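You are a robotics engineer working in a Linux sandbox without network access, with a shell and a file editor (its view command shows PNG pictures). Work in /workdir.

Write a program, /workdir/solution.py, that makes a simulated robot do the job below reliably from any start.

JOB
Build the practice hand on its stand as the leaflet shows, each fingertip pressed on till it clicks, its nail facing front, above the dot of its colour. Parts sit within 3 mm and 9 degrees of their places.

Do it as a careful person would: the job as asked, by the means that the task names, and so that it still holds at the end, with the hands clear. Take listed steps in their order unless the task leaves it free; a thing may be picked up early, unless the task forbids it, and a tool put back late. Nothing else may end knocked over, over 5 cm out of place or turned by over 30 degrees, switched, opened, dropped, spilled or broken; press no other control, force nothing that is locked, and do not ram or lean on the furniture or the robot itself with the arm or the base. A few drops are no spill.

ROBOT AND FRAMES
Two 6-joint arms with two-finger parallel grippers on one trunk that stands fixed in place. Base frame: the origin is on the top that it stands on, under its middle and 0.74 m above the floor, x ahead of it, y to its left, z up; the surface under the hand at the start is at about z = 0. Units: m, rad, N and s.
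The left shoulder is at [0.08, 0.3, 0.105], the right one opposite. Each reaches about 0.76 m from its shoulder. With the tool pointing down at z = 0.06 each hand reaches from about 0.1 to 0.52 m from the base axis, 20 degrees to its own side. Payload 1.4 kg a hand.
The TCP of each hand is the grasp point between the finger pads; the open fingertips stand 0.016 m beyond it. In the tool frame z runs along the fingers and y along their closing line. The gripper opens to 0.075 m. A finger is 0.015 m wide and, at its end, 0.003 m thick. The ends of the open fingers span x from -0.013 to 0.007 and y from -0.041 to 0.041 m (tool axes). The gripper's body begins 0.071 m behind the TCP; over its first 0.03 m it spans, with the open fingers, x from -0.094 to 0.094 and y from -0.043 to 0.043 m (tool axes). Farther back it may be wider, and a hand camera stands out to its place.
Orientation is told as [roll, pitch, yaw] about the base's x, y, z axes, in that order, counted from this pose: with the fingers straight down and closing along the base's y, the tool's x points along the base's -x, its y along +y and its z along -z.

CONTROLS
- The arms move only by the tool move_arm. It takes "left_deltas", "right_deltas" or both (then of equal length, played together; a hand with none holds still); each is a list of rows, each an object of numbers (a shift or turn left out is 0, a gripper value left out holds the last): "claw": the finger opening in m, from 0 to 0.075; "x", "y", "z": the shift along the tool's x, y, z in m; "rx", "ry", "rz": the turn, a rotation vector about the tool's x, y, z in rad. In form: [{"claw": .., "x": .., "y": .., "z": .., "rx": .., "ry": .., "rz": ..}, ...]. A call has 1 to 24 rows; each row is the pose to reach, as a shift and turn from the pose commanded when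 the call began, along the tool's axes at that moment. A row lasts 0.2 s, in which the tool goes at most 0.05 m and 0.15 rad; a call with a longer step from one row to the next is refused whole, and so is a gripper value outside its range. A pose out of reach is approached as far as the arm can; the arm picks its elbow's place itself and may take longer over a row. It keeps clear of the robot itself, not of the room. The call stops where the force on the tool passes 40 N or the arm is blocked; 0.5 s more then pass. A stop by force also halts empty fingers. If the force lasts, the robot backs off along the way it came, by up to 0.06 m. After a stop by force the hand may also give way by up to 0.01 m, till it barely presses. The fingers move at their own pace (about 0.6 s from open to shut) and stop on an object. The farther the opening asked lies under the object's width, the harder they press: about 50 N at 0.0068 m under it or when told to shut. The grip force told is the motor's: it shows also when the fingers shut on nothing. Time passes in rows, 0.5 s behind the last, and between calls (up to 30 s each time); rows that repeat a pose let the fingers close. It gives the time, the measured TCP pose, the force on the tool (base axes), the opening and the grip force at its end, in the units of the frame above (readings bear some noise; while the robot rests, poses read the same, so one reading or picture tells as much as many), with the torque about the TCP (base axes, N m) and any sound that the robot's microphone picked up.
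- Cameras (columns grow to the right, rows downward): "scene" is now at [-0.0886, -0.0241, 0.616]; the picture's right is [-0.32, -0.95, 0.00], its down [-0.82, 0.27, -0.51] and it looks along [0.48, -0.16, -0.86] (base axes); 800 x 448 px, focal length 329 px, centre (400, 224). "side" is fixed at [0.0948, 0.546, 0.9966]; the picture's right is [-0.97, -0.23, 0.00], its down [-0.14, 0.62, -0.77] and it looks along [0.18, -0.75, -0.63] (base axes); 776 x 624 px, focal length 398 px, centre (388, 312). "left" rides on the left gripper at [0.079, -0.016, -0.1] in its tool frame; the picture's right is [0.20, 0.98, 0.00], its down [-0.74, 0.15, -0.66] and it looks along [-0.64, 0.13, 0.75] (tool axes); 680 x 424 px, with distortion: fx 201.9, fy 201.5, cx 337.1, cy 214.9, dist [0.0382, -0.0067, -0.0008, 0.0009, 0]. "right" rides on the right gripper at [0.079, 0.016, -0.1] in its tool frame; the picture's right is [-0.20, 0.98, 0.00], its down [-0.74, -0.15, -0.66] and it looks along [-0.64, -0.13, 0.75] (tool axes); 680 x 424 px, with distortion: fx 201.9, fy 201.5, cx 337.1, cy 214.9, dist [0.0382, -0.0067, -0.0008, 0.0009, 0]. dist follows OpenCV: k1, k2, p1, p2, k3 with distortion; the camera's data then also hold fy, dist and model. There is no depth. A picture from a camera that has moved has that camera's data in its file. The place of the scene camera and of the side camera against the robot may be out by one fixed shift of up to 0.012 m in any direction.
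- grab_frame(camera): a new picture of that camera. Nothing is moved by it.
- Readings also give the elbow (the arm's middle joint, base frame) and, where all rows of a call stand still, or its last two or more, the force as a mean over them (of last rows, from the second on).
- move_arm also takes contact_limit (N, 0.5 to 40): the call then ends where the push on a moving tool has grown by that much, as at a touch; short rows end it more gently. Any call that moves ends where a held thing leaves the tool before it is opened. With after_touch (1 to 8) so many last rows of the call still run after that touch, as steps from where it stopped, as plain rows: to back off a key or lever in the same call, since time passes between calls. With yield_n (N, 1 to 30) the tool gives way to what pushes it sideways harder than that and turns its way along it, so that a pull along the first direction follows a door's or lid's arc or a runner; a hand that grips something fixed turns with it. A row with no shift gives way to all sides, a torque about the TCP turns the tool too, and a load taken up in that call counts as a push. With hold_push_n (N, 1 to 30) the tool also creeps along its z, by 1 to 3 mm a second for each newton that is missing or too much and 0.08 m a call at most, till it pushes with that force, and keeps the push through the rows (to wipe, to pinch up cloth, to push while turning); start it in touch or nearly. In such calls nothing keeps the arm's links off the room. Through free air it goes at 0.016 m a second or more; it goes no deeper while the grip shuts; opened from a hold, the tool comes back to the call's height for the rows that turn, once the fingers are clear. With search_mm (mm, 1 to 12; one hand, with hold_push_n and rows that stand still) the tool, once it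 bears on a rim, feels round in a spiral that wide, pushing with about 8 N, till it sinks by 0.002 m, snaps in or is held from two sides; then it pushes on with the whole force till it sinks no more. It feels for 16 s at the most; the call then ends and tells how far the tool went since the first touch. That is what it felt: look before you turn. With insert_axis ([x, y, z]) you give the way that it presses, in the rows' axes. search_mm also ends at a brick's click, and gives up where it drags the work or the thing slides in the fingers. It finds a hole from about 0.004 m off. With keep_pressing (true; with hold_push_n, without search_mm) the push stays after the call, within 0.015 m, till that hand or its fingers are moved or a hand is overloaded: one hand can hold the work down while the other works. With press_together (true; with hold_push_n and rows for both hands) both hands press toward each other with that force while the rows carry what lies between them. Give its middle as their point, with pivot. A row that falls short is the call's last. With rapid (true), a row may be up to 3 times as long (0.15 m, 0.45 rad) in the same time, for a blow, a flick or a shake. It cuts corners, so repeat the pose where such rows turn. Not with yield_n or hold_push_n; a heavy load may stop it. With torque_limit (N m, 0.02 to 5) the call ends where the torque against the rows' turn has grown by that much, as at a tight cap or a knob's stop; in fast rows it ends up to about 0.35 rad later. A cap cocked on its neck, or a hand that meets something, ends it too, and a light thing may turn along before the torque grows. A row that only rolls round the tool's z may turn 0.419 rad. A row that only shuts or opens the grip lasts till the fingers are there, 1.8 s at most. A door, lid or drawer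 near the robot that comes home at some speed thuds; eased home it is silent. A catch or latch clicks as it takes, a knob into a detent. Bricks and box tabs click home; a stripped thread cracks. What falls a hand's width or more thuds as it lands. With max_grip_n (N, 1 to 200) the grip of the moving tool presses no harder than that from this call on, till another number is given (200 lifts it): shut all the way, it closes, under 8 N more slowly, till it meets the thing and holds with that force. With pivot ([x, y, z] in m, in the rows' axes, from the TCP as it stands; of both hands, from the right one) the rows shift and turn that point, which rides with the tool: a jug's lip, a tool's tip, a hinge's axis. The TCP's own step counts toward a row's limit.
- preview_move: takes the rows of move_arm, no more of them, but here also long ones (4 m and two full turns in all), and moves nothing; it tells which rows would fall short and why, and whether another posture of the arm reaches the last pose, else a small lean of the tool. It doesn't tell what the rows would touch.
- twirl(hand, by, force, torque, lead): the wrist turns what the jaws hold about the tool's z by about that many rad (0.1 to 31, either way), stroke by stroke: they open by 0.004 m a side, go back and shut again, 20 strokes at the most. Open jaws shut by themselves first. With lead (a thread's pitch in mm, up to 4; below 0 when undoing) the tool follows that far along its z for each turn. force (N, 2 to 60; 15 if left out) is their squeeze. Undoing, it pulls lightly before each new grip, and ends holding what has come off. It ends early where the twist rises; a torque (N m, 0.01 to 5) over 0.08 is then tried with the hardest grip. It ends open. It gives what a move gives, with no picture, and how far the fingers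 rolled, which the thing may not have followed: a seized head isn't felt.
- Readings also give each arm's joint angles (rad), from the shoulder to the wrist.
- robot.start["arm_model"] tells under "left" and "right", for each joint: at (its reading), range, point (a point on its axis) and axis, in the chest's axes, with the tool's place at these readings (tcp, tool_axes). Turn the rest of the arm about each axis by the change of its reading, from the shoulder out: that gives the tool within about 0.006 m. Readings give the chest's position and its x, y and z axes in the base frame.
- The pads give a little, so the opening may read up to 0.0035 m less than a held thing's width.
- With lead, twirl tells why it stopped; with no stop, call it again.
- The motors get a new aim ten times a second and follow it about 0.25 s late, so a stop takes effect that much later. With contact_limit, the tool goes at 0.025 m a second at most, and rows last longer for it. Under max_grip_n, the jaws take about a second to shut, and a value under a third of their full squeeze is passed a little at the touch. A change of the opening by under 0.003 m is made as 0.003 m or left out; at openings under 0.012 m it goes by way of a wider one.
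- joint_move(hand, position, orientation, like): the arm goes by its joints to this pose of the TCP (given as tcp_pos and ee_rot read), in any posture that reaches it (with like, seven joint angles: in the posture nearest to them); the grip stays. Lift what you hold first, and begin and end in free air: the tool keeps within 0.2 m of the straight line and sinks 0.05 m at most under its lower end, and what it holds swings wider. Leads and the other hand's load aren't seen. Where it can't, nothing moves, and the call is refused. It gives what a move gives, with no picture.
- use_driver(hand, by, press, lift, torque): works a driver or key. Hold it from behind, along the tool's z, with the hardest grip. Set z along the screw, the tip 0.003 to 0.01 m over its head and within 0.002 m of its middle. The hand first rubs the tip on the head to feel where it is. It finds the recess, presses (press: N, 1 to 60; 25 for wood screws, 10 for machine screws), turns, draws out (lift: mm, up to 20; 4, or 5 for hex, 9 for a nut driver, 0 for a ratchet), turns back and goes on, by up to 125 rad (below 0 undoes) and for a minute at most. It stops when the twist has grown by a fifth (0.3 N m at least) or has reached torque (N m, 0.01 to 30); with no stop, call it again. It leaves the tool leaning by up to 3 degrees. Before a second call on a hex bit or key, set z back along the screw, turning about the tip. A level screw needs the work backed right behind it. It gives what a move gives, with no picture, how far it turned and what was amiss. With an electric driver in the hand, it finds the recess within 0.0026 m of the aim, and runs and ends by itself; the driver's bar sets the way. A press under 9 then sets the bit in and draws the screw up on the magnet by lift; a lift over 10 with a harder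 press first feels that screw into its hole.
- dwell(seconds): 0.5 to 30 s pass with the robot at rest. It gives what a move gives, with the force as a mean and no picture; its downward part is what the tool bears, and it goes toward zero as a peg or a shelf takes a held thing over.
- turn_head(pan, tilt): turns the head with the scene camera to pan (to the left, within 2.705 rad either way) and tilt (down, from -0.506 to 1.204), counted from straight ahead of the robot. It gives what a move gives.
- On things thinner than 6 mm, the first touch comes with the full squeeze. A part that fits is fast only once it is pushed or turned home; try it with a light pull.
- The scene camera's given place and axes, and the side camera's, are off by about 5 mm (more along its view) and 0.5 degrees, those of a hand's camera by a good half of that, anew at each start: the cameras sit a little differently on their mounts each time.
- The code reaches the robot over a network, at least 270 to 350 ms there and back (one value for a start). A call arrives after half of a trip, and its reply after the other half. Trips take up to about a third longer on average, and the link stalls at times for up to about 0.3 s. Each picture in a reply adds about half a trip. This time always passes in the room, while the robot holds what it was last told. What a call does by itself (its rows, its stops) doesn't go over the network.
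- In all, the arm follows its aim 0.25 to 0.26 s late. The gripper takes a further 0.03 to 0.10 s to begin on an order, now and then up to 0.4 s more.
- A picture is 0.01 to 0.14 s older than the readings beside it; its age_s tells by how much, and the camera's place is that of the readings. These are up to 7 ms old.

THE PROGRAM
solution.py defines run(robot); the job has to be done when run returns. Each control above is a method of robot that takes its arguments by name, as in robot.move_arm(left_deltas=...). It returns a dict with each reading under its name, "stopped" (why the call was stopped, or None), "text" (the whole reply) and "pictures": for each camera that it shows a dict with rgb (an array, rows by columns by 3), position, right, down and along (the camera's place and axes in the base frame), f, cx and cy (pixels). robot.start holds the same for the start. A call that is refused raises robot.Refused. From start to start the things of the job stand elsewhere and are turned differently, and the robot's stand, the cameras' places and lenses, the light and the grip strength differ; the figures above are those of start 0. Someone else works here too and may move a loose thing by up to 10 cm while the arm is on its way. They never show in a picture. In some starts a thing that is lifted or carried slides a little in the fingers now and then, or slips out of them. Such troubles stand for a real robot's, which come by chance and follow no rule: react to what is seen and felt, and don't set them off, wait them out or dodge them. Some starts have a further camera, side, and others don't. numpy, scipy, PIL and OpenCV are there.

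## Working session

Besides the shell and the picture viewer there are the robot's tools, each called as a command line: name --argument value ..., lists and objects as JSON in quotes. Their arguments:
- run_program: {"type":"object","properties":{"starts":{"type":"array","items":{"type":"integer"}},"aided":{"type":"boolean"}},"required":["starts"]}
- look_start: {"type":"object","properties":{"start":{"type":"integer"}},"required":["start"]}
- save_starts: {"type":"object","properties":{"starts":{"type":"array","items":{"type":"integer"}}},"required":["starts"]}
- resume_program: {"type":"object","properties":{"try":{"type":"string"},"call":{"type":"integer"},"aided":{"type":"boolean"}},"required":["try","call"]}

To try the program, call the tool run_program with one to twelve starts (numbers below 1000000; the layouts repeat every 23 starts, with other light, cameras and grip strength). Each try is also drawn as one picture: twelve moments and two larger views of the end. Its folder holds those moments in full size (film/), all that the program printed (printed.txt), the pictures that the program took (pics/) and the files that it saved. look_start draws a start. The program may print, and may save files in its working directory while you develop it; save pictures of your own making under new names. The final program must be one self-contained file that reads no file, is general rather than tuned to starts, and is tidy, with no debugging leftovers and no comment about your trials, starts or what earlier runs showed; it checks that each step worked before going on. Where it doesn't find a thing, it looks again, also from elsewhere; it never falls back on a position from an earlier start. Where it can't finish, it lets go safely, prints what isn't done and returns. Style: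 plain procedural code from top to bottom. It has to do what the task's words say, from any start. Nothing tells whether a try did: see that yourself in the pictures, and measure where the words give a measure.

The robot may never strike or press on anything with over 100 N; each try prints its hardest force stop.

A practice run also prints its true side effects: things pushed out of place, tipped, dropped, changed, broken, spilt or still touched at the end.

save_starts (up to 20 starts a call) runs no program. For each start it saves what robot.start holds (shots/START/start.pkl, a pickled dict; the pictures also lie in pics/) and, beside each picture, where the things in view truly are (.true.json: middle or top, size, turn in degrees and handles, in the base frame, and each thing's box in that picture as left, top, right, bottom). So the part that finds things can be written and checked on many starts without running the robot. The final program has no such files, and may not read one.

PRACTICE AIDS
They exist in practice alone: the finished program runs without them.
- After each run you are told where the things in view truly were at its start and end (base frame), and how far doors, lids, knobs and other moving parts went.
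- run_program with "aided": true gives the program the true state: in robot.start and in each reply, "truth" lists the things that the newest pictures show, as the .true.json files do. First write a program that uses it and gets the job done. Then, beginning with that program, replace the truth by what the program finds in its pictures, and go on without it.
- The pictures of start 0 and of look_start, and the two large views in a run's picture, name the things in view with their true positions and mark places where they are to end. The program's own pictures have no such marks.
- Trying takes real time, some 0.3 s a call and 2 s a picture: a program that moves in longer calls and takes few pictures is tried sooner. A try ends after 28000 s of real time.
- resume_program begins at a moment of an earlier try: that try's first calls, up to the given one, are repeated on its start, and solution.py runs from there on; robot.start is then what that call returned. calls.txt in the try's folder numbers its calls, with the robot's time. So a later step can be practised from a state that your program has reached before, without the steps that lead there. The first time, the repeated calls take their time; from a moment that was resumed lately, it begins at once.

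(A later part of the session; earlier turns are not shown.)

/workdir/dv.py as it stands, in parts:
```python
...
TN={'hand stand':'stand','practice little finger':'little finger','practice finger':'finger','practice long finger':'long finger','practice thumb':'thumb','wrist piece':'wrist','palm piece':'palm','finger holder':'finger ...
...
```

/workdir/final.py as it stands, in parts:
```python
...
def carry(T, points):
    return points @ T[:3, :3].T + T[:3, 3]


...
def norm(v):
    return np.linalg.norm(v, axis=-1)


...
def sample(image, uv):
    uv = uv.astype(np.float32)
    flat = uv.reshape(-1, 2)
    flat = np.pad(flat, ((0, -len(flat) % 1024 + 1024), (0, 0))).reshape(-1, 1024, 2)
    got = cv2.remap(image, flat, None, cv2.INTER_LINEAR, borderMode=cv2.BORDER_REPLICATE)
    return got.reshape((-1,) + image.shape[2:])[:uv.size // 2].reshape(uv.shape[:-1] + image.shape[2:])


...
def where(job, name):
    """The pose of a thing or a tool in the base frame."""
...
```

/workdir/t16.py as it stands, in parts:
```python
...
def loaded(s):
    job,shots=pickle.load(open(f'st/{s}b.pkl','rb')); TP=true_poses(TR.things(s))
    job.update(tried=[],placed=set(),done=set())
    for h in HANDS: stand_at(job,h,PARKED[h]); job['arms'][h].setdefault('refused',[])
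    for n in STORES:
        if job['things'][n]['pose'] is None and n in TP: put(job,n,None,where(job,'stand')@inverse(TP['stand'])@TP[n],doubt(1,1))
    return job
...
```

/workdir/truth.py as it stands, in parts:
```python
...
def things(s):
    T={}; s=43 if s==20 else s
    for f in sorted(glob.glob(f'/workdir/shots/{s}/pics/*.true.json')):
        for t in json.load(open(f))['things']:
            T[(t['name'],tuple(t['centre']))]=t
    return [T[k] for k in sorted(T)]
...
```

```bash
cd /workdir; cat src/e_shapes.py; cat rs.py; cat t43.py; cat t44.py
```

```text
# ---------------------------------------------------------------- the things of the job (mm)
# A part's origin lies where it rests on its seat; z is up, -y its front, +x the thumb's side.
# A loft is a stack of rounded rectangles, each given as: z, half length, half width, corner radius, x, y.

FINGERS = {'thumb': (30, 10.75), 'index finger': (50, 9.0), 'long finger': (62, 9.0), 'ring finger': (50, 9.0), 'little finger': (34, 8.0)}
TIPS = {'red tip': (RED, 9.6), 'pink tip': (PINK, 8.1), 'yellow tip': (YELLOW, 8.1), 'teal tip': (TEAL, 8.1), 'blue tip': (BLUE, 7.67)}
PLATES = {'leaflet': 24, 'stand': 24, 'finger holder': 16, 'palm holder': 20}
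HOLDERS = ('finger holder', 'palm holder')
SOCKETS = dict(zip(FINGERS, [(61, 0, 50), (33, 0, 82), (11, 0, 82), (-11, 0, 82), (-33, 0, 82)]))
FINGER_GIRTH = [(0, 0.94), (0.1, 0.975), (0.33, 0.942), (0.58, 0.985), (0.85, 0.9), (1, 0.862)]
OVAL = 0.947
TIP_GIRTH = [(0, 0.978), (6, 0.995), (12, 0.993), (18, 0.935), (23, 0.765), (25.5, 0.52), (26.9, 0.11)]
NAIL = [(9, 3.0, -7.9, 0.55), (11, 5.95, -7.75, 1.9), (18, 7.05, -7.7, 3.05), (26, 6.65, -7.3, 2.65), (32, 4.95, -7.0, 1.25), (35, 2.5, -6.7, 0.2), (36, 0.8, -6.8, 0.2)]
WRIST = [(0, 28.8, 19.65), (1.5, 29.9, 20.45), (10.6, 29.15, 19.8), (22.2, 27.8, 18.85), (32.7, 27.6, 17.8), (42, 27.9, 17.0)]
PALM = [(0, 27.6, 16.9, 0), (5.7, 29.6, 16.75, 0.1), (19.2, 35.5, 16.4, 1.6), (40.4, 41.05, 15.6, 0), (61.7, 45.05, 14.9, 0), (79.8, 45.9, 12.9, 0.1), (82, 43.3, 10.7, 0)]
THUMB_BALL = [(8, 9.4, 9.4, 26.0), (17.3, 17.05, 14.9, 33.9), (32, 17.8, 14.0, 51.2), (42.2, 14.8, 12.6, 57.8), (50, 11.1, 10.9, 61.0)]
# Pegs: half length, half width, height; the holes for them are a little wider, and both are chamfered.
WRIST_TENON, PALM_TENON, PEG, STUD = (14.95, 9.95, -16), (13.9, 6.95, -20), (5.15, 4.0, -14), (3.85, 2.9, 9)
HOLE_PLAY, HOLE_CHAMFER, PEG_CHAMFER = 0.33, 1.0, 0.7
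# A jaw's cross sections: z, x of its back and front edge, thickness at the back and at the front.
JAW = np.array([(-66, -94, 7, 14, 26), (-49, -94, 6, 12, 26.5), (-36, -65, 6, 9, 20), (-27, -50, 6, 7, 15.5), (-9, -27, 6, 4.5, 6.5), (16, -6.5, 5, 2.8, 2.8)])

# Each part's place in the finished hand, in the leaflet's order: what it sits on, and where.
SEATS = {'wrist': ('stand', shift(0, 8 * MM, 0)), 'palm': ('wrist', shift(0, 0, 42 * MM)),
         **{name: ('palm', shift(*np.array(at) * MM)) for name, at in SOCKETS.items()},
         **{tip: (finger, shift(0, 0, FINGERS[finger][0] * MM)) for tip, finger in zip(TIPS, FINGERS)}}
# Where the parts are kept, unless they have been left lying about.
STORES = {'wrist': ('palm holder', shift(0, -55 * MM, 0)), 'palm': ('palm holder', shift(-12.6 * MM, 50 * MM, 4 * MM)),
          **{name: ('finger holder', shift(x * MM, 50 * MM, 2 * MM)) for name, x in zip(FINGERS, (-39, 78, 39, -78, 0))},
          **{name: ('finger holder', shift(x * MM, -50 * MM, 0)) for name, x in zip(TIPS, (0, 39, -78, 78, -39))}}


def loft(rows, x=0.0, y=0.0, z=0.0):
    return np.array([(*row, 0, 0)[:6] for row in rows], float) + [z, 0, 0, 0, x, y]


def oblong(z, a, b, x=0.0, y=0.0):
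    return ring(z, a, b, 0.3, x, y, n=1)


def peg_of(name):
    return STUD if name in TIPS else PEG if name in FINGERS else PALM_TENON if name == 'palm' else WRIST_TENON


def alike(name, T):
    """The poses in which a part looks and fits as it does at T."""
    return [T] if name in TIPS or name == 'palm' else [T, T @ spin(EZ, np.pi)]


def peg(size, z=0.0):
    a, b, height = size
    c = np.sign(height) * PEG_CHAMFER
    return STEEL, loft(sorted([(0, a, b, 1.0), (height - c, a, b, 1.0), (height, a - abs(c), b - abs(c), 0.4)]), z=z)


def hole(size, around, x, y, z):
    play = 2 * HOLE_PLAY if around == GREY else HOLE_PLAY
    a, b, facing = size[0] + play, size[1] + play, 1 if size[2] < 0 else -1
    return [(HOLE, around, oblong(z - facing * HOLE_CHAMFER, a, b, x, y)[::facing], 1),
            (HOLE, around, oblong(z, a + HOLE_CHAMFER, b + HOLE_CHAMFER, x, y)[::facing], -1)]


def built(lofts, marks=(), extra=(), facets=6):
    pieces = [(colour, np.vstack([ring(*row, n=facets if row[3] > 2 else 2) for row in rows[k:k + 2]]))
              for colour, rows in lofts if colour is not None for k in range(len(rows) - 1)]
    shape = solid(pieces + list(extra), marks)
    shape['lofts'] = [rows * MM for _, rows in lofts]
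    for key, points in (('hull', shape['bulk']), ('coloured', np.vstack([points for colour, points in pieces + list(extra) if colour != STEEL]))):
        shape[key] = points[ConvexHull(points).vertices]
    shape['blur'] = np.diag(np.r_[[0.12 * MM] * 3, [0.15 * MM / shape['radius']] * 3] ** 2)
    return shape


def stand_shape():
    marks = hole(WRIST_TENON, PURPLE, 0, 8, 0) + [(WHITE, PURPLE, oblong(0, 71.1, 12.1, 0, -36), 0)]
    marks += [(colour, WHITE, ring(0, 8.5, 8.5, 8.5, x, -36), 0) for (colour, _), (x, _, _) in zip(TIPS.values(), SOCKETS.values())]
    return built([(PURPLE, loft([(-22, 75, 55, 12.2), (-1, 75, 55, 12.2), (0, 74, 54, 11.2)]))], marks)


def on_leaflet(points):
    """Points of the sheet (x, height) on its leaning board; its drawing of the stand's dots lies where the stand has them."""
    return np.c_[points[:, 0], 0.528 * points[:, 1] - 0.040, points[:, 1]]


def leaflet_shape():
    marks = [(colour, WHITE, on_leaflet(ring(0, 8, 7, 7, x, 7)), 0) for (colour, _), x in zip(TIPS.values(), (57, 32, 12, -8.5, -29))]
    marks += [(PURPLE, WHITE, on_leaflet(ring(0, 68.5, 44.5, 9, 1.5, 37.5)), 0)]
    drawn_stand = np.array([(-45, -9), (29, -16), (45, 2), (45, 9), (-27, 16), (-45, 0)])
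    marks += [(PURPLE, WHITE, on_leaflet((size * drawn_stand + at) * MM), 0)
              for size, *at in ((1, -275, 149), (1.08, -175.5, 126.5), (0.84, -73.5, 122), (0.85, -149, 4), (0.6, -274.5, -1.5))]
    shape = built([(WHITE, loft([(-24, 210, 97, 1, -123, 44.4), (241, 210, 3, 1, -123, 90.4)]))], marks)
    return dict(shape, blur=np.diag(doubt(2, 1) ** 2))


def holder_shape(name):
    kept = {part: T[:2, 3] / MM for part, (on, T) in STORES.items() if on == name}
    pins = [(GREY, loft([(0, 2.6, 1.8, 0.5), (7, 2.6, 1.8, 0.5)], *at)) for part, at in kept.items() if part in TIPS]
    holes = [mark for part, at in kept.items() if part not in TIPS for mark in hole(peg_of(part), GREY, *at, 0)]
    return built([(GREY, loft([(0.8 - PLATES[name], 100, 120, 10), (0, 100, 120, 10)]))] + pins, holes)


def wrist_shape():
    return built([(SKIN, loft([(z, a, b, b * 0.999) for z, a, b in WRIST])), peg(WRIST_TENON)], hole(PALM_TENON, SKIN, 0, 0, 42))


def palm_shape():
    lofts = [(SKIN, loft([(z, a, b, b * 0.985, x) for z, a, b, x in rows])) for rows in (PALM, THUMB_BALL)]
    return built(lofts + [peg(PALM_TENON)], [mark for at in SOCKETS.values() for mark in hole(PEG, SKIN, *at)])


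def finger_shape(length, girth):
    body = loft([(t * length, girth * s, girth * s * OVAL, girth * s * OVAL) for t, s in FINGER_GIRTH])
    return built([(SKIN, body), peg(PEG), peg(STUD, length)], facets=5)


def tip_shape(colour, girth):
    body = loft([(z, 8 * s, 8 * s * OVAL, 8 * s * OVAL) for z, s in TIP_GIRTH]) * np.r_[1, [girth / 8] * 5]
    t = np.array([-1, -1, -0.67, -0.33, 0, 0.33, 0.67, 1, 1])
    back = np.r_[0.6, np.zeros(7), 0.6]
    nail = np.vstack([np.c_[t * w * girth / 8, (y + curl * t * t + back) * girth / 8, z + 0 * t] for z, w, y, curl in NAIL]) * MM
    nail_room = loft([(z, w, 0.45 * w, 0.45 * w, 0, y + 0.45 * w) for z, w, y, _ in NAIL]) * np.r_[1, [girth / 8] * 5]
    return built([(SKIN, body), (None, nail_room)], hole(STUD, SKIN, 0, 0, 0), [(colour, nail)], facets=5)


def jaw_shape(side):
    rims = [np.array([(back, 0, z), (front, 0, z), (back, thin, z), (front, thick, z)]) * [MM, side * MM, MM] for z, back, front, thin, thick in JAW]
    return solid([(DARK, np.vstack(rims[k:k + 2])) for k in range(len(rims) - 1)])


SHAPES = {'leaflet': leaflet_shape(), 'stand': stand_shape(), 'finger holder': holder_shape('finger holder'), 'palm holder': holder_shape('palm holder'),
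          'wrist': wrist_shape(), 'palm': palm_shape(), **{name: finger_shape(*size) for name, size in FINGERS.items()},
          **{name: tip_shape(*look) for name, look in TIPS.items()}}
JAWS = {side: jaw_shape(side) for side in (-1, 1)}
GRIPPER = solid([(DARK, np.array([(x, y, z) for x in (-94, 9) for y in (-65, 65) for z in (-61, -200)]) * MM)])
"shots from a run's pics"
exec(open('/workdir/t16.py').read().split("if __name__")[0])
def shots_of(run,lo,hi,job):
    grabs=[int(l.split()[0]) for l in open(f'runs/{run}/calls.txt') if 'grab_frame' in l]
    files=sorted(glob.glob(f'runs/{run}/pics/*.png')); files=[f for f in files if not os.path.basename(f).startswith('000')]
    assert len(files)==len(grabs),(len(files),len(grabs))
    out=[]
    for c,f in zip(grabs,files):
        if lo<=c<=hi:
            p=json.load(open(f[:-3]+'json')); p['rgb']=cv2.imread(f)[:,:,::-1].copy(); h=f.split('_')[-1][:-4]
            read=backward(FOOT[h],camera_as_told(p)@inverse(MOUNT[h]))
            out.append(dict(hand=h,picture=p,stance=dict(read=read,sag=sag(read),way=np.zeros(6),gap=job['arms'][h]['gap'])))
    return out
def show(job,shots,path,n=3,z=1,crop=None):
    ims=[]
    for v in revisit(job,shots):
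        fork=dict(job,**deepcopy({k:job[k] for k in('arms','things','cov')})); fit_view(fork,v); ims.append(draw(v,v['lines'],z,crop,' '.join('%s %.0f'%(k[:3],100*l['support']) for k,l in v['lines'].items() if k in PLATES)))
    tile(ims,n,path)
def load_view(run,n,key='state'):
    d=pickle.load(open(f'runs/{run}/views/{n:03d}.pkl','rb')); job=d[key]; p=dict(d['pic'],rgb=cv2.imdecode(d['pic']['rgb'],1))
    return job,d['hand'],dict(hand=d['hand'],picture=p,stance=stance(job,d['hand']))
def last_view(run): return max(int(os.path.basename(f)[:3]) for f in glob.glob(f'runs/{run}/views/*.pkl'))
def last_cp(run,k=-1): return pickle.load(open(sorted(glob.glob(f'runs/{run}/cp_*.pkl'),key=lambda f:int(f.split('cp_')[1][:-4]))[k],'rb'))
def why(job,hand,q,balls=None):
    "what limits the room at q"
    gap=job['arms'][hand]['gap'] if balls is None else balls; load=load_of(job,hand); balls=np.vstack([gripper_balls(hand,gap),load])
    obs=surroundings(job,hand); foot=foot_of(job,hand); q=q[None]
    names=['room']*len(job['room'])+[n for n in known(job) if not rides_on(job,n,hand)]
    links,placed=arm_balls(foot,q),balls_at(forward(foot,q),balls); out={'robot':round(room_in_robot(hand,q-misreading(job['arms'][hand]),gap,load)[0]*1e3,1)}
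    for n,o in zip(names,obs):
        for t,b in(('grip',placed),('link',links)):
            c=clearance([o],b)[0]
            if c<.03: out[n+'/'+t]=min(out.get(n+'/'+t,99),round(c*1e3,1))
    for t,b in(('grip',placed),('link',links)):
        c=(b[...,2]-b[...,3]-sample(job['clutter'],b[...,:2]/CELL+50)).min()
        if c<.03: out['clutter/'+t]=round(c*1e3,1)
    return round(room_for(job,hand,q,gap,load,obs)[0]*1e3,1),q[0].round(2),{k:float(v) for k,v in out.items()}
def cmap(job,path):
    im=cv2.resize((job['clutter']/.2*255).astype(np.uint8),None,fx=8,fy=8,interpolation=cv2.INTER_NEAREST); im=cv2.cvtColor(im,cv2.COLOR_GRAY2BGR)
    for n in known(job):
        p=carry(where(job,n),SHAPES[n]['hull'])[:,:2]/CELL*8+404
        cv2.polylines(im,[cv2.convexHull(p.astype(np.int32))],True,(0,255,0) if n in PLATES else (0,160,255),1)
    for f in (*FOOT.values(),np.eye(4)): cv2.circle(im,tuple((f[:2,3]/CELL*8+404).astype(int)),20,(255,0,0),1)
    im=im[::-1,300:]
    if path: cv2.imwrite(path,im)
    return im
exec(open('/workdir/rs.py').read())
run,name=sys.argv[1:3]
for n in sys.argv[3:]:
    job,h,sh=load_view(run,int(n)); on,S=SEATS[name]; a=job['arms'][h]
    print(n,h,'q',joints_of(job,h).round(3),'aim-read',((a['aim']-a['read'])*1e3).round(),'misfit',(misfit(job,name,on,S)*1e3).round(1),'slop %.1f'%(slop_at(joints_of(job,h))*1e3))
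print((a['lag']*1e3).round())
exec(open('/workdir/rs.py').read())
for d in sorted(glob.glob('runs/04[14]_*')+glob.glob('runs/03[6-8]_*')):
    out={}
    if not os.path.exists(d+'/log.txt'): continue
    for l in open(d+'/log.txt'):
        w=l.split()
        if w and w[0]=='look' and w[2] in('land','grasp') and os.path.exists(d+'/views/%03d.pkl'%int(w[1])):
            r=pickle.load(open(d+'/views/%03d.pkl'%int(w[1]),'rb')); a=r['state']['arms'][r['hand']]
            if a['read'][2]<.95 and a['holds']: k=(w[2],a['holds']); out[k]=min(out.get(k,9),a['read'][2])
    if out: print(d[5:],' '.join('%s %s %.2f;'%(*k,v) for k,v in out.items()))
```

```bash
cd /workdir; python3 lg.py 044 22 | cut -c1-1200; echo; python3 lg.py 044 12 | cut -c1-700; python3 lg.py 044 18 | cut -c1-1200; python3 lg.py 044 5 | cut -c1-1200
```

```text
## 044_start22 miss[thumb, teal tip]; ID thumb 4/0; ID teal tip 4/91; wrist R t35 p180 0.7 
   ! call 82 move_arm stopped in row 6 (right hand): the held thing left the tool; the commanded pose is now the measured one ['stopped in row 6 (right hand): the held thing left the tool; the commanded 
   TROUBLE RuntimeError('the move was stopped (stopped in row 6 (right hand): the held thing left the tool; the commanded pose is now the measured one)') work:105>build:81>move_part:82>move_part:63>bring:201>insert:187>carry_over:97>come_near:103>travel:89>go_to:
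   miss[wrist]; miss[wrist]; ID wrist 4/0; wrist R t20 p180 0.5 L4; palm R t30 p180 0.6; thumb R t10 p-0 1.1 W1; little R t30 p-0 0.8; ring R t25 p-0 0.9; index R t30 p-0 0.7; long R t30 p-0 0.9; red L t55 p90 4.6 L2 S! 
   TROUBLE RuntimeError('a pose is out of reach') work:105>build:81>move_part:82>move_part:63>bring:201>insert:196>follow:81 cpu 78 call 403
   TROUBLE RuntimeError('a pose is out of reach') lift:73>follow:81 cpu 78 call 403
   TROUBLE RuntimeError('the red tip is not held level over its place') bring:201>insert:190>land:130 cpu 80 call 419
   TROUBLE RuntimeError('the red tip is not held level over its place') bring:201>set_down:147>land:130 cpu 81 call 433
   TROUBLE RuntimeError('the red tip is not where it was') let_go:228>make_sure:18 cpu 83 call 450
   END cpu 83 call 450

## 044_start12 miss[thumb]; ID thumb 4/0; wrist R t35 p180 0.7 L2; palm R t45 p180 Nup > L t15 p-0 Nup > R t30 p-0 15.1; palm L t20 p-0 wlie > R t-60 p100 14.2; palm R t-60 p100 10.2 L4 W10 S! 
   ! call 263 move_arm stopped in row 6 (right hand): the held thing left the tool; the commanded pose is now the measured one ['stopped in row 6 (right hand): the held thing left the tool; the commanded
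   TROUBLE RuntimeError('the move was stopped (stopped in row 6 (right hand): the held thing left the tool; the commanded pose is now the measured one)') work:105>build:81>move_part:82>move_part:63>bring:201>insert:190>slide_home:176>push:159>bear:131>send:60 cpu
   miss[palm]; miss[palm]; ID palm 4/115; palm R t120 p-90 wlie > R t90 p-0 10.2; palm R t90 p-0 3.2 L17 S! 
   TROUBLE RuntimeError('the palm does not go in') work:105>build:81>move_part:82>move_part:63>bring:201>insert:197 cpu 69 call 589
   miss[palm]; miss[palm]; ID None 4; ID palm 4/78; palm NONE 
   TROUBLE RuntimeError('the palm cannot be found or reached') work:105>build:85 cpu 94 call 680
   miss[palm]; miss[palm]; ID palm 4/78; palm NONE 
   TROUBLE RuntimeError('the palm cannot be found or reached') work:105>build:85 cpu 108 call 730
   miss[palm]; miss[palm]; ID palm 4/78; palm NONE 
   TROUBLE RuntimeError('the palm cannot be found or reached') work:105>build:85 cpu 125 call 781
   miss[palm]; miss[palm]; ID palm 4/78; palm NONE 
   TROUBLE RuntimeError('the palm cannot be found or reached') work:105>build:85 cpu 140 call 830
   END cpu 140 call 830
## 044_start18 miss[thumb, red tip]; ID thumb 4/0; ID red tip 4/88; wrist R t55 p180 1.2; palm R t50 p180 Nup > R t15 p-0 8.7; palm R t15 p-0 0.8; thumb R t25 p-0 0.9; little R t30 p-0 0.8; ring R t20 p-0 0.7; index R t30 p-0 0.7; long R t30 p-0 0.9; red L t100 p-90 6.2 e5.1/6.1 18.5N(4,0)
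   ! call 369 move_arm stopped in row 3 (left hand): the arm was blocked (hand on something outside); the commanded pose is now the measured one ['stopped in row 3 (left hand): the arm was blocked (hand 
   TROUBLE RuntimeError('the move was stopped (stopped in row 3 (left hand): the arm was blocked (hand on something outside); the commanded pose is now the measured one)') work:105>build:81>move_part:82>move_part:68>press:89>press:212>push:159>bear:131>send:60 cp
   miss[]; miss[]; red R t25 p-0 2.4 e4.1/3.8 snap 27.5N(-1,-0); blue R t20 p-0 1.6 e5.8/5.9 snap 17N(-1,-0); teal R t25 p-0 1.9 e4.9/5.0 snap 14N(1,-0); pink R t30 p-0 2.1 L3 e5.8/5.7 snap 18.5N(-1,0); yellow R t30 p-0 2.2 e5.0/5.1 snap 21.5N(-1,0); miss[]; BUILT
   END cpu 92 call 658
## 044_start5 miss[thumb, pink tip, yellow tip]; ID thumb 4/89; ID pink tip 4/91; ID yellow tip 4/91; wrist R t15 p180 0.5 L2 W1; palm R t15 p180 1.5 S! S! 
   TROUBLE RuntimeError('the palm is not held level over its place') work:105>build:81>move_part:82>move_part:63>bring:201>insert:190>land:130 cpu 55 call 154
   TROUBLE RuntimeError('the palm is not where it was') let_go:228>make_sure:18 cpu 59 call 169
   miss[palm]; miss[palm]; ID None 4; ID None 4; ID None 4
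   TROUBLE RuntimeError('the palm cannot be found or reached') work:105>build:85 cpu 80 call 251
   miss[palm]; miss[palm]; ID palm 4/43; palm R t-35 p180 3.6; thumb R t55 p-135 Nlie > L t50 p-135 8.5; thumb L t50 p-150 3.4; little R t30 p90 0.9; ring R t30 p90 1.4; index R t30 p90 0.8; long R t35 p90 2.1; red R t15 p-0 1.9 e5.6/6.9 snap 20N(3,0); blue R t5 p-0 Nup > R t25 p-90 6.2; blue R t25 p-90 3.2 e5.8/5.9 snap 12.5N(0,-0); teal R t5 p-0 Nup > L t45 p180 6.8; teal L t45 p180 3.8 W1 e6.0/5.7 snap 23N(1,-0); pink R t70 p-90 Nlie > R t55 p-90 10.1; pink R t55 p-90 4.7 e5.6/6.3 snap 21.5N(1,0); yellow R t55 p-90 4.9 e5.1/5.5 snap 12.5N(1,1); miss[]; BUILT
   END cpu 150 call 870
```

```bash
cd /workdir; grep -n "PLAN red" -A45 runs/044_start22/log.txt | cut -c1-200 | head -90
```

```text
174:PLAN red tip L t55 p90 SEAT 4.6 cpu 76 call 372
175-  look 82 grasp? leae 47 sta 60 finr 78 wri 81 pal 77 thu 66 ind 74 lonf 66 rinf 75 lite 72 redi 75 pint 49 yelw 68 teat 22 blut 54 
176-  look 83 grasp? leae 49 sta 69 finr 70 wri 75 pal 79 thu 66 ind 90 lonf 82 rinf 79 lite 69 redi 59 pint 61 yelw 68 teat 18 blut 55 
177-    trim 0 0.9 0.2 -0.8 0.3 3.0 -8.8
178-  look 84 grasp leae 56 finr 83 pal 71 thu 65 ind 79 lonf 70 rinf 81 lite 87 redi 63 pint 45 yelw 69 teat 21 blut 64 
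179-    trim 1 -1.0 0.2 -0.6 3.2 6.2 0.3
180-  look 85 grasp leae 53 finr 58 pal 70 thu 63 ind 82 lonf 72 rinf 82 lite 79 redi 69 pint 47 yelw 62 teat 22 blut 63 | -0.3 0.1 0.3 2.7 -2.7 4.5 ERR -0.1 -0.7 0.8 tilt 0/0 yaw -2
181-   grasped F 1 0 0 gap 18.1 of 19.0
182-  look 86 lift? leae 43 sta 67 finr 39 pal 77 thu 71 ind 70 lonf 71 rinf 74 lite 69 redi 86 pint 65 yelw 74 teat 21 blut 55 | -0.0 0.2 0.3 8.9 -0.7 3.9 ERR -0.3 -0.4 0.9 tilt 1/0 yaw -2
183-  look 87 carry_over? leae 45 sta 93 pal 71 thu 61 ind 67 lonf 64 rinf 49 lite 52 redi 87 | 0.0 0.0 0.0 4.4 -1.0 4.3 ERR 1.1 -0.3 0.2 tilt 1/0 yaw -0
184-  look 88 carry_over? leae 44 sta 95 pal 69 thu 61 ind 68 lonf 66 rinf 51 lite 52 redi 84 | 0.0 0.0 0.0 2.7 -0.5 2.5 ERR 1.1 -0.3 0.2 tilt 1/0 yaw -0
185-  look 89 land leae 25 sta 97 wri 74 pal 3 thu 0 lonf 0 rinf 4 lite 3 redi 67 | 0.0 -0.0 -0.0 1.2 -0.5 0.9 ERR 0.5 -0.3 -0.9 tilt 3/3 yaw -1
186-    trim 4 -0.2 -0.8 -0.1 -31.1 -1.1 -1.8
187-  look 90 land leae 26 sta 96 pal 70 thu 54 ind 90 lonf 65 rinf 48 lite 62 redi 84 | 0.0 0.0 0.0 2.2 -0.5 1.1 ERR 1.3 -0.7 0.1 tilt 1/1 yaw -0
188-    trim 1 -0.3 -0.3 1.4 -24.3 -6.1 7.0
189-   land 0.0 0.0 : 0.6 6.0 -5.0 -12.1 -7.8 5.6 F -3 8 -3 gap 18.1
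190-TROUBLE RuntimeError('a pose is out of reach') work:105>build:81>move_part:82>move_part:63>bring:201>insert:196>follow:81 cpu 78 call 403
191-TROUBLE RuntimeError('a pose is out of reach') lift:73>follow:81 cpu 78 call 403
192-  look 91 carry_over? leae 39 sta 57 finr 63 pal 69 thu 3 ind 80 lonf 67 rinf 77 lite 60 redi 71 pint 58 yelw 73 teat 21 blut 61 | 0.0 0.0 0.0 4.2 -1.4 4.0 ERR -0.2 -0.2 0.9 tilt 3/3 yaw -1
193-  look 92 carry_over? leae 39 sta 56 finr 64 pal 70 thu 3 ind 77 lonf 68 rinf 79 lite 61 redi 72 pint 60 yelw 77 teat 16 blut 58 | -0.0 0.0 0.0 2.1 -0.4 1.8 ERR -0.2 -0.2 1.0 tilt 4/3 yaw -1
194-   search red tip False
195-  look 93 land leae 37 sta 61 finr 64 pal 81 thu 5 ind 76 lonf 77 rinf 76 lite 51 redi 41 pint 58 yelw 79 teat 20 blut 64 | -0.0 -0.1 -0.0 -2.5 2.8 0.7 ERR -0.7 -2.9 0.5 tilt 4/14 yaw -2
196-    trim 4 -0.8 13.8 24.9 97.9 0.8 -53.3
197-  look 94 land leae 35 sta 61 finr 47 pal 75 thu 4 ind 74 lonf 80 rinf 71 redi 33 pint 56 yelw 78 teat 18 blut 62 | -0.0 -0.0 -0.1 -3.8 1.7 0.3 ERR -0.1 -3.7 -0.2 tilt 6/18 yaw -2
198-    trim 4 -2.3 14.5 25.8 96.8 5.6 -59.8
199-TROUBLE RuntimeError('the red tip is not held level over its place') bring:201>insert:190>land:130 cpu 80 call 419
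200-  look 95 carry_over? leae 24 finr 55 wri 91 pal 79 redi 39 pint 56 yelw 4 teat 15 blut 10 | -0.0 -0.0 -0.2 -4.2 2.8 -0.5 ERR 3.3 -2.0 0.3 tilt 1/25 yaw -3
201-   search red tip False
202-   search red tip False
203-  look 96 land leae 19 finr 49 wri 89 pal 76 redi 4 pint 46 yelw 64 teat 6 blut 23 | -0.0 0.0 -0.0 0.0 0.0 -0.0 ERR 6.6 -2.7 2.8 tilt 2/52 yaw -4
204-    trim 4 0.7 -11.0 12.0 -58.1 -3.0 -5.5
205-  look 97 land leae 20 finr 45 pal 78 redi 5 pint 49 teat 7 blut 26 | -0.0 0.0 -0.0 0.0 0.0 -0.0 ERR 6.9 -3.4 2.5 tilt 4/53 yaw -4
206-    trim 4 1.4 -11.7 12.2 -60.4 -3.2 -4.4
207-TROUBLE RuntimeError('the red tip is not held level over its place') bring:201>set_down:147>land:130 cpu 81 call 433
208-  look 98 carry_over? leae 38 sta 62 finr 30 pal 75 thu 2 ind 78 lonf 88 redi 0 pint 6 yelw 74 teat 15 blut 71 | -0.0 0.0 0.0 -0.1 -0.0 0.1 ERR 0.3 -6.9 3.2 tilt 3/59 yaw -3
209-   search red tip True
210-  look 99 carry_over? leae 38 sta 60 finr 33 pal 75 thu 1 ind 78 lonf 89 redi 34 pint 6 yelw 73 teat 14 blut 71 | 0.0 0.6 -0.1 1.6 0.2 1.6 ERR 0.4 -0.3 -3.3 tilt 3/59 yaw -3
211-  look 100 land leae 45 finr 21 pal 75 thu 1 ind 77 lonf 90 redi 39 pint 6 yelw 73 teat 10 blut 71 | 0.0 0.5 0.1 -0.5 -0.5 1.4 ERR 0.6 -0.1 -3.5 tilt 2/60 yaw -3
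212-    trim 4 0.2 -0.2 1.4 1.1 2.2 -7.9
213-  look 101 land leae 35 finr 29 pal 82 thu 1 ind 76 lonf 87 pint 0 yelw 77 teat 9 blut 74 | 0.0 0.3 -0.0 2.0 0.3 0.7 ERR 0.2 -0.6 -2.7 tilt 1/59 yaw -3
214-    trim 0 0.5 -0.7 2.5 -3.5 1.1 -5.8
215-   land 0.0 0.0 : -1.4 -4.9 1.0 -17.8 20.1 -12.8 F -0 1 4 gap 18.1
216-  look 102 let_go? leae 40 sta 62 finr 30 pal 81 thu 1 ind 78 lonf 84 redi 2 pint 0 yelw 76 teat 11 blut 70 
217-   search red tip False
218-TROUBLE RuntimeError('the red tip is not where it was') let_go:228>make_sure:18 cpu 83 call 450
219-END cpu 83 call 450
```

```bash
cd /workdir; cat truth.py; cat t18.py; cat rp.py | head -40; export OMP_NUM_THREADS=1 OPENBLAS_NUM_THREADS=1; cat > t45.py <<'E'
exec(open('/workdir/rs.py').read())
for s in range(23):
    job=loaded(s); T=TR.things(s)
    pts=np.vstack([carry(where(job,n),SHAPES[n]['hull'])[:,:2] for n in('stand',*HOLDERS)]+[f[:2,3][None] for f in FOOT.values()])
    hull=cv2.convexHull((pts*1000).astype(np.float32))
    d=lambda p:-cv2.pointPolygonTest(hull,(p[0]*1000.,p[1]*1000.),True)
    loose=['%s %.0f'%(n[:5],d(where(job,n)[:2,3])) for n in STORES if job['things'][n]['on'] is None]
    other=[]
    for t in T:
        if TN.get(t['name']) is None and 'centre' in t and t['centre'][2]>-.02:
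            c=t['centre']; top=c[2]+t['size'][2]/2; cl=sample(job['clutter'],np.array([c[:2]])/CELL+50)[0]
            if cl<top-.015 and min(norm(np.array(c[:2])-f[:2,3]) for f in FOOT.values())<.85: other.append('%s d%.0f h%.0f/%.0f'%(t['name'][:14],d(c),top*1e3,cl*1e3))
    print(s,loose,'|','; '.join(other))
E
python3 t45.py 2>&1 | cut -c1-420
```

```text
import json,glob,pickle
def things(s):
    T={}; s=43 if s==20 else s
    for f in sorted(glob.glob(f'/workdir/shots/{s}/pics/*.true.json')):
        for t in json.load(open(f))['things']:
            T[(t['name'],tuple(t['centre']))]=t
    return [T[k] for k in sorted(T)]
def start(s): return pickle.load(open(f'/workdir/shots/{s}/start.pkl','rb'))
exec(open('/workdir/t16.py').read().split("if __name__")[0])
ims=[]
for s in eval(sys.argv[1]):
    job,shots=pickle.load(open(f'st/{s}b.pkl','rb')); map_clutter(job,shots); pickle.dump((job,shots),open(f'st/{s}b.pkl','wb'))
    im=cv2.resize(cv2.applyColorMap((job['clutter']/.18*255).astype(np.uint8),cv2.COLORMAP_BONE),None,fx=3,fy=3,interpolation=cv2.INTER_NEAREST)
    P=lambda p:((p[...,:2]/CELL+50.5)*3).astype(np.int32)
    for n in known(job): cv2.polylines(im,[cv2.convexHull(P(carry(where(job,n),SHAPES[n]['hull'])))],True,(0,200,0),1)
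    for f in (np.eye(4),*FOOT.values()): cv2.circle(im,tuple(P(f[:3,3]).tolist()),5,(0,0,255),-1)
    im=np.ascontiguousarray(im[::-1,90:]); cv2.putText(im,str(s),(3,15),0,.5,(0,255,255),1); ims.append(im)
tile(ims,8,'v/t.jpg')
"replay of the saved surveys"
import sys; sys.path.insert(0,'/workdir')
exec(open('/workdir/dv.py').read())
import truth as TR
RUN={s:f'/workdir/runs/{23 if s<3 else 24 if s<13 else 26:03d}_start{43 if s==20 else s}' for s in range(23)}
class Replay:
    Refused=Exception
    def __init__(r,s): r.raw=pickle.load(open(RUN[s]+'/survey.pkl','rb')); r.start=r.raw[0]['reading']
    def grab_frame(r,camera): return dict(pictures={camera:r.now['pic']})
    def dwell(r,seconds): return r.now['reading']
    def at(r,job,k): r.now=r.raw[k]; job['arms'][r.now['hand']]['way']=r.now['way']; note(job,r.now['reading']); return r.now['hand']
Traceback (most recent call last):
  File "/workdir/t45.py", line 11, in <module>
    c=t['centre']; top=c[2]+t['size'][2]/2; cl=sample(job['clutter'],np.array([c[:2]])/CELL+50)[0]
                            ~^^^^^^^^
KeyError: 'size'
```

```bash
cd /workdir; export OMP_NUM_THREADS=1 OPENBLAS_NUM_THREADS=1; python3 - <<'E'
import truth as TR
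for s in (5,12):
  for t in TR.things(s):
    if 'finger' in t['name'] or 'tip' in t['name']: continue
    print({k:v for k,v in t.items() if k!='box'})
  print()
E
```

```text
{'name': 'hand stand', 'centre': [0.223, -0.202, 0.012], 'size': [0.15, 0.11, 0.024], 'yaw': 109.0, 'tilt': 0, 'foot_top_z': [0.0, 0.024]}
{'name': 'palm holder', 'centre': [0.238, 0.122, 0.01], 'size': [0.2, 0.24, 0.02], 'yaw': -103.0, 'tilt': 0, 'foot_top_z': [0.0, 0.02]}
{'name': 'palm piece', 'centre': [0.286, 0.11, 0.055], 'size': [0.116, 0.034, 0.102], 'yaw': -103.0, 'tilt': 0, 'foot_top_z': [0.004, 0.106]}
{'name': 'practice thumb', 'centre': [0.323, -0.308, 0.01], 'size': [0.021, 0.02, 0.053], 'yaw': 175.0, 'tilt': 89, 'foot_top_z': [-0.005, 0.025]}
{'name': 'purple t-shirt', 'centre': [0.449, -0.806, 0.046], 'corners': [[0.544, -0.908, 0.015], [0.529, -0.711, 0.005], [0.403, -0.689, 0.01], [0.361, -0.892, 0.068]], 'top_z': 0.141, 'own_corners': [[0.547, -0.849, 0.002], [0.515, -0.83, 0.002], [0.545, -0.767, 0.031], [0.544, -0.78, 0.004]], 'lies_open': 0.12, 'neck': [0.39, -0.785, 0.079]}
{'name': 'wrist piece', 'centre': [0.184, 0.135, 0.033], 'size': [0.06, 0.041, 0.058], 'yaw': -103.0, 'tilt': 0, 'foot_top_z': [0.004, 0.062]}

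{'name': 'hand stand', 'centre': [0.408, -0.252, 0.012], 'size': [0.15, 0.11, 0.024], 'yaw': 24.0, 'tilt': 0, 'foot_top_z': [0.0, 0.024]}
{'name': 'palm holder', 'centre': [0.604, -0.46, 0.01], 'size': [0.2, 0.24, 0.02], 'yaw': 165.0, 'tilt': 0, 'foot_top_z': [0.0, 0.02]}
{'name': 'palm piece', 'centre': [0.591, -0.508, 0.055], 'size': [0.116, 0.034, 0.102], 'yaw': 165.0, 'tilt': 0, 'foot_top_z': [0.004, 0.106]}
{'name': 'practice hand leaflet', 'centre': [0.299, -0.567, 0.133], 'size': [0.42, 0.193, 0.265], 'yaw': 138.0, 'tilt': 0, 'foot_top_z': [0.0, 0.265]}
{'name': 'practice thumb', 'centre': [0.04, -0.169, 0.027], 'size': [0.021, 0.02, 0.053], 'yaw': -23.0, 'tilt': 0, 'foot_top_z': [0.0, 0.053]}
{'name': 'wrist piece', 'centre': [0.618, -0.407, 0.033], 'size': [0.06, 0.041, 0.058], 'yaw': 165.0, 'tilt': 0, 'foot_top_z': [0.004, 0.062]}
```

```bash
cd /workdir; export OMP_NUM_THREADS=1 OPENBLAS_NUM_THREADS=1; cat > t45.py <<'E'
exec(open('/workdir/rs.py').read())
for s in range(23):
    job=loaded(s)
    pts=np.vstack([carry(where(job,n),SHAPES[n]['hull'])[:,:2] for n in('stand',*HOLDERS)]+[f[:2,3][None] for f in FOOT.values()])
    hull=cv2.convexHull((pts*1000).astype(np.float32))
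    d=lambda p:-cv2.pointPolygonTest(hull,(p[0]*1000.,p[1]*1000.),True)
    print(s,['%s %.0f'%(n[:5],d(where(job,n)[:2,3])) for n in STORES if job['things'][n]['on'] is None],end='; ')
E
python3 t45.py; ls shots | tr '\n' ' '; python3 - <<'E'
import cv2,numpy as np,glob
ims=[]
for s in (5,12,0,7,20,22):
    f=sorted(glob.glob(f'/workdir/shots/{43 if s==20 else s}/pics/*scene.png'))[0]; im=cv2.imread(f); im=cv2.resize(im,(800,448)); cv2.putText(im,str(s),(5,25),0,.9,(0,255,255),2); ims.append(im)
cv2.imwrite('/workdir/v/a.jpg',np.vstack([np.hstack(ims[k:k+2]) for k in(0,2,4)]))
E
```

```text
0 ['wrist -132', 'thumb -46']; 1 ['thumb 67']; 2 ['thumb -4']; 3 ['thumb 51', 'yello -148', 'teal  -18']; 4 ['wrist -92', 'thumb 14', 'yello -123']; 5 ['thumb -97', 'pink  -69', 'yello -104']; 6 ['thumb 17', 'pink  -53']; 7 ['thumb -61']; 8 ['wrist -131', 'palm -67', 'thumb -104']; 9 ['wrist -101', 'thumb -130']; 10 ['palm -159', 'thumb 17', 'pink  -74']; 11 ['wrist -88', 'thumb 6', 'teal  -11']; 12 ['thumb -24']; 13 ['thumb 43', 'yello -156']; 14 ['wrist -32', 'palm -125', 'thumb -101', 'teal  -101']; 15 ['wrist 6', 'thumb -64']; 16 ['wrist 29']; 17 ['thumb -38', 'yello -123', 'blue  -124']; 18 ['thumb -70', 'red t -130']; 19 ['thumb 16']; 20 ['palm 5', 'thumb -87']; 21 ['thumb -76']; 22 ['thumb -119', 'teal  -115']; 0 1 10 1000 11 12 13 14 15 16 17 18 19 2 20 21 22 23 24 26 3 31 4 43 46 5 50003 6 7 8 9 
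```

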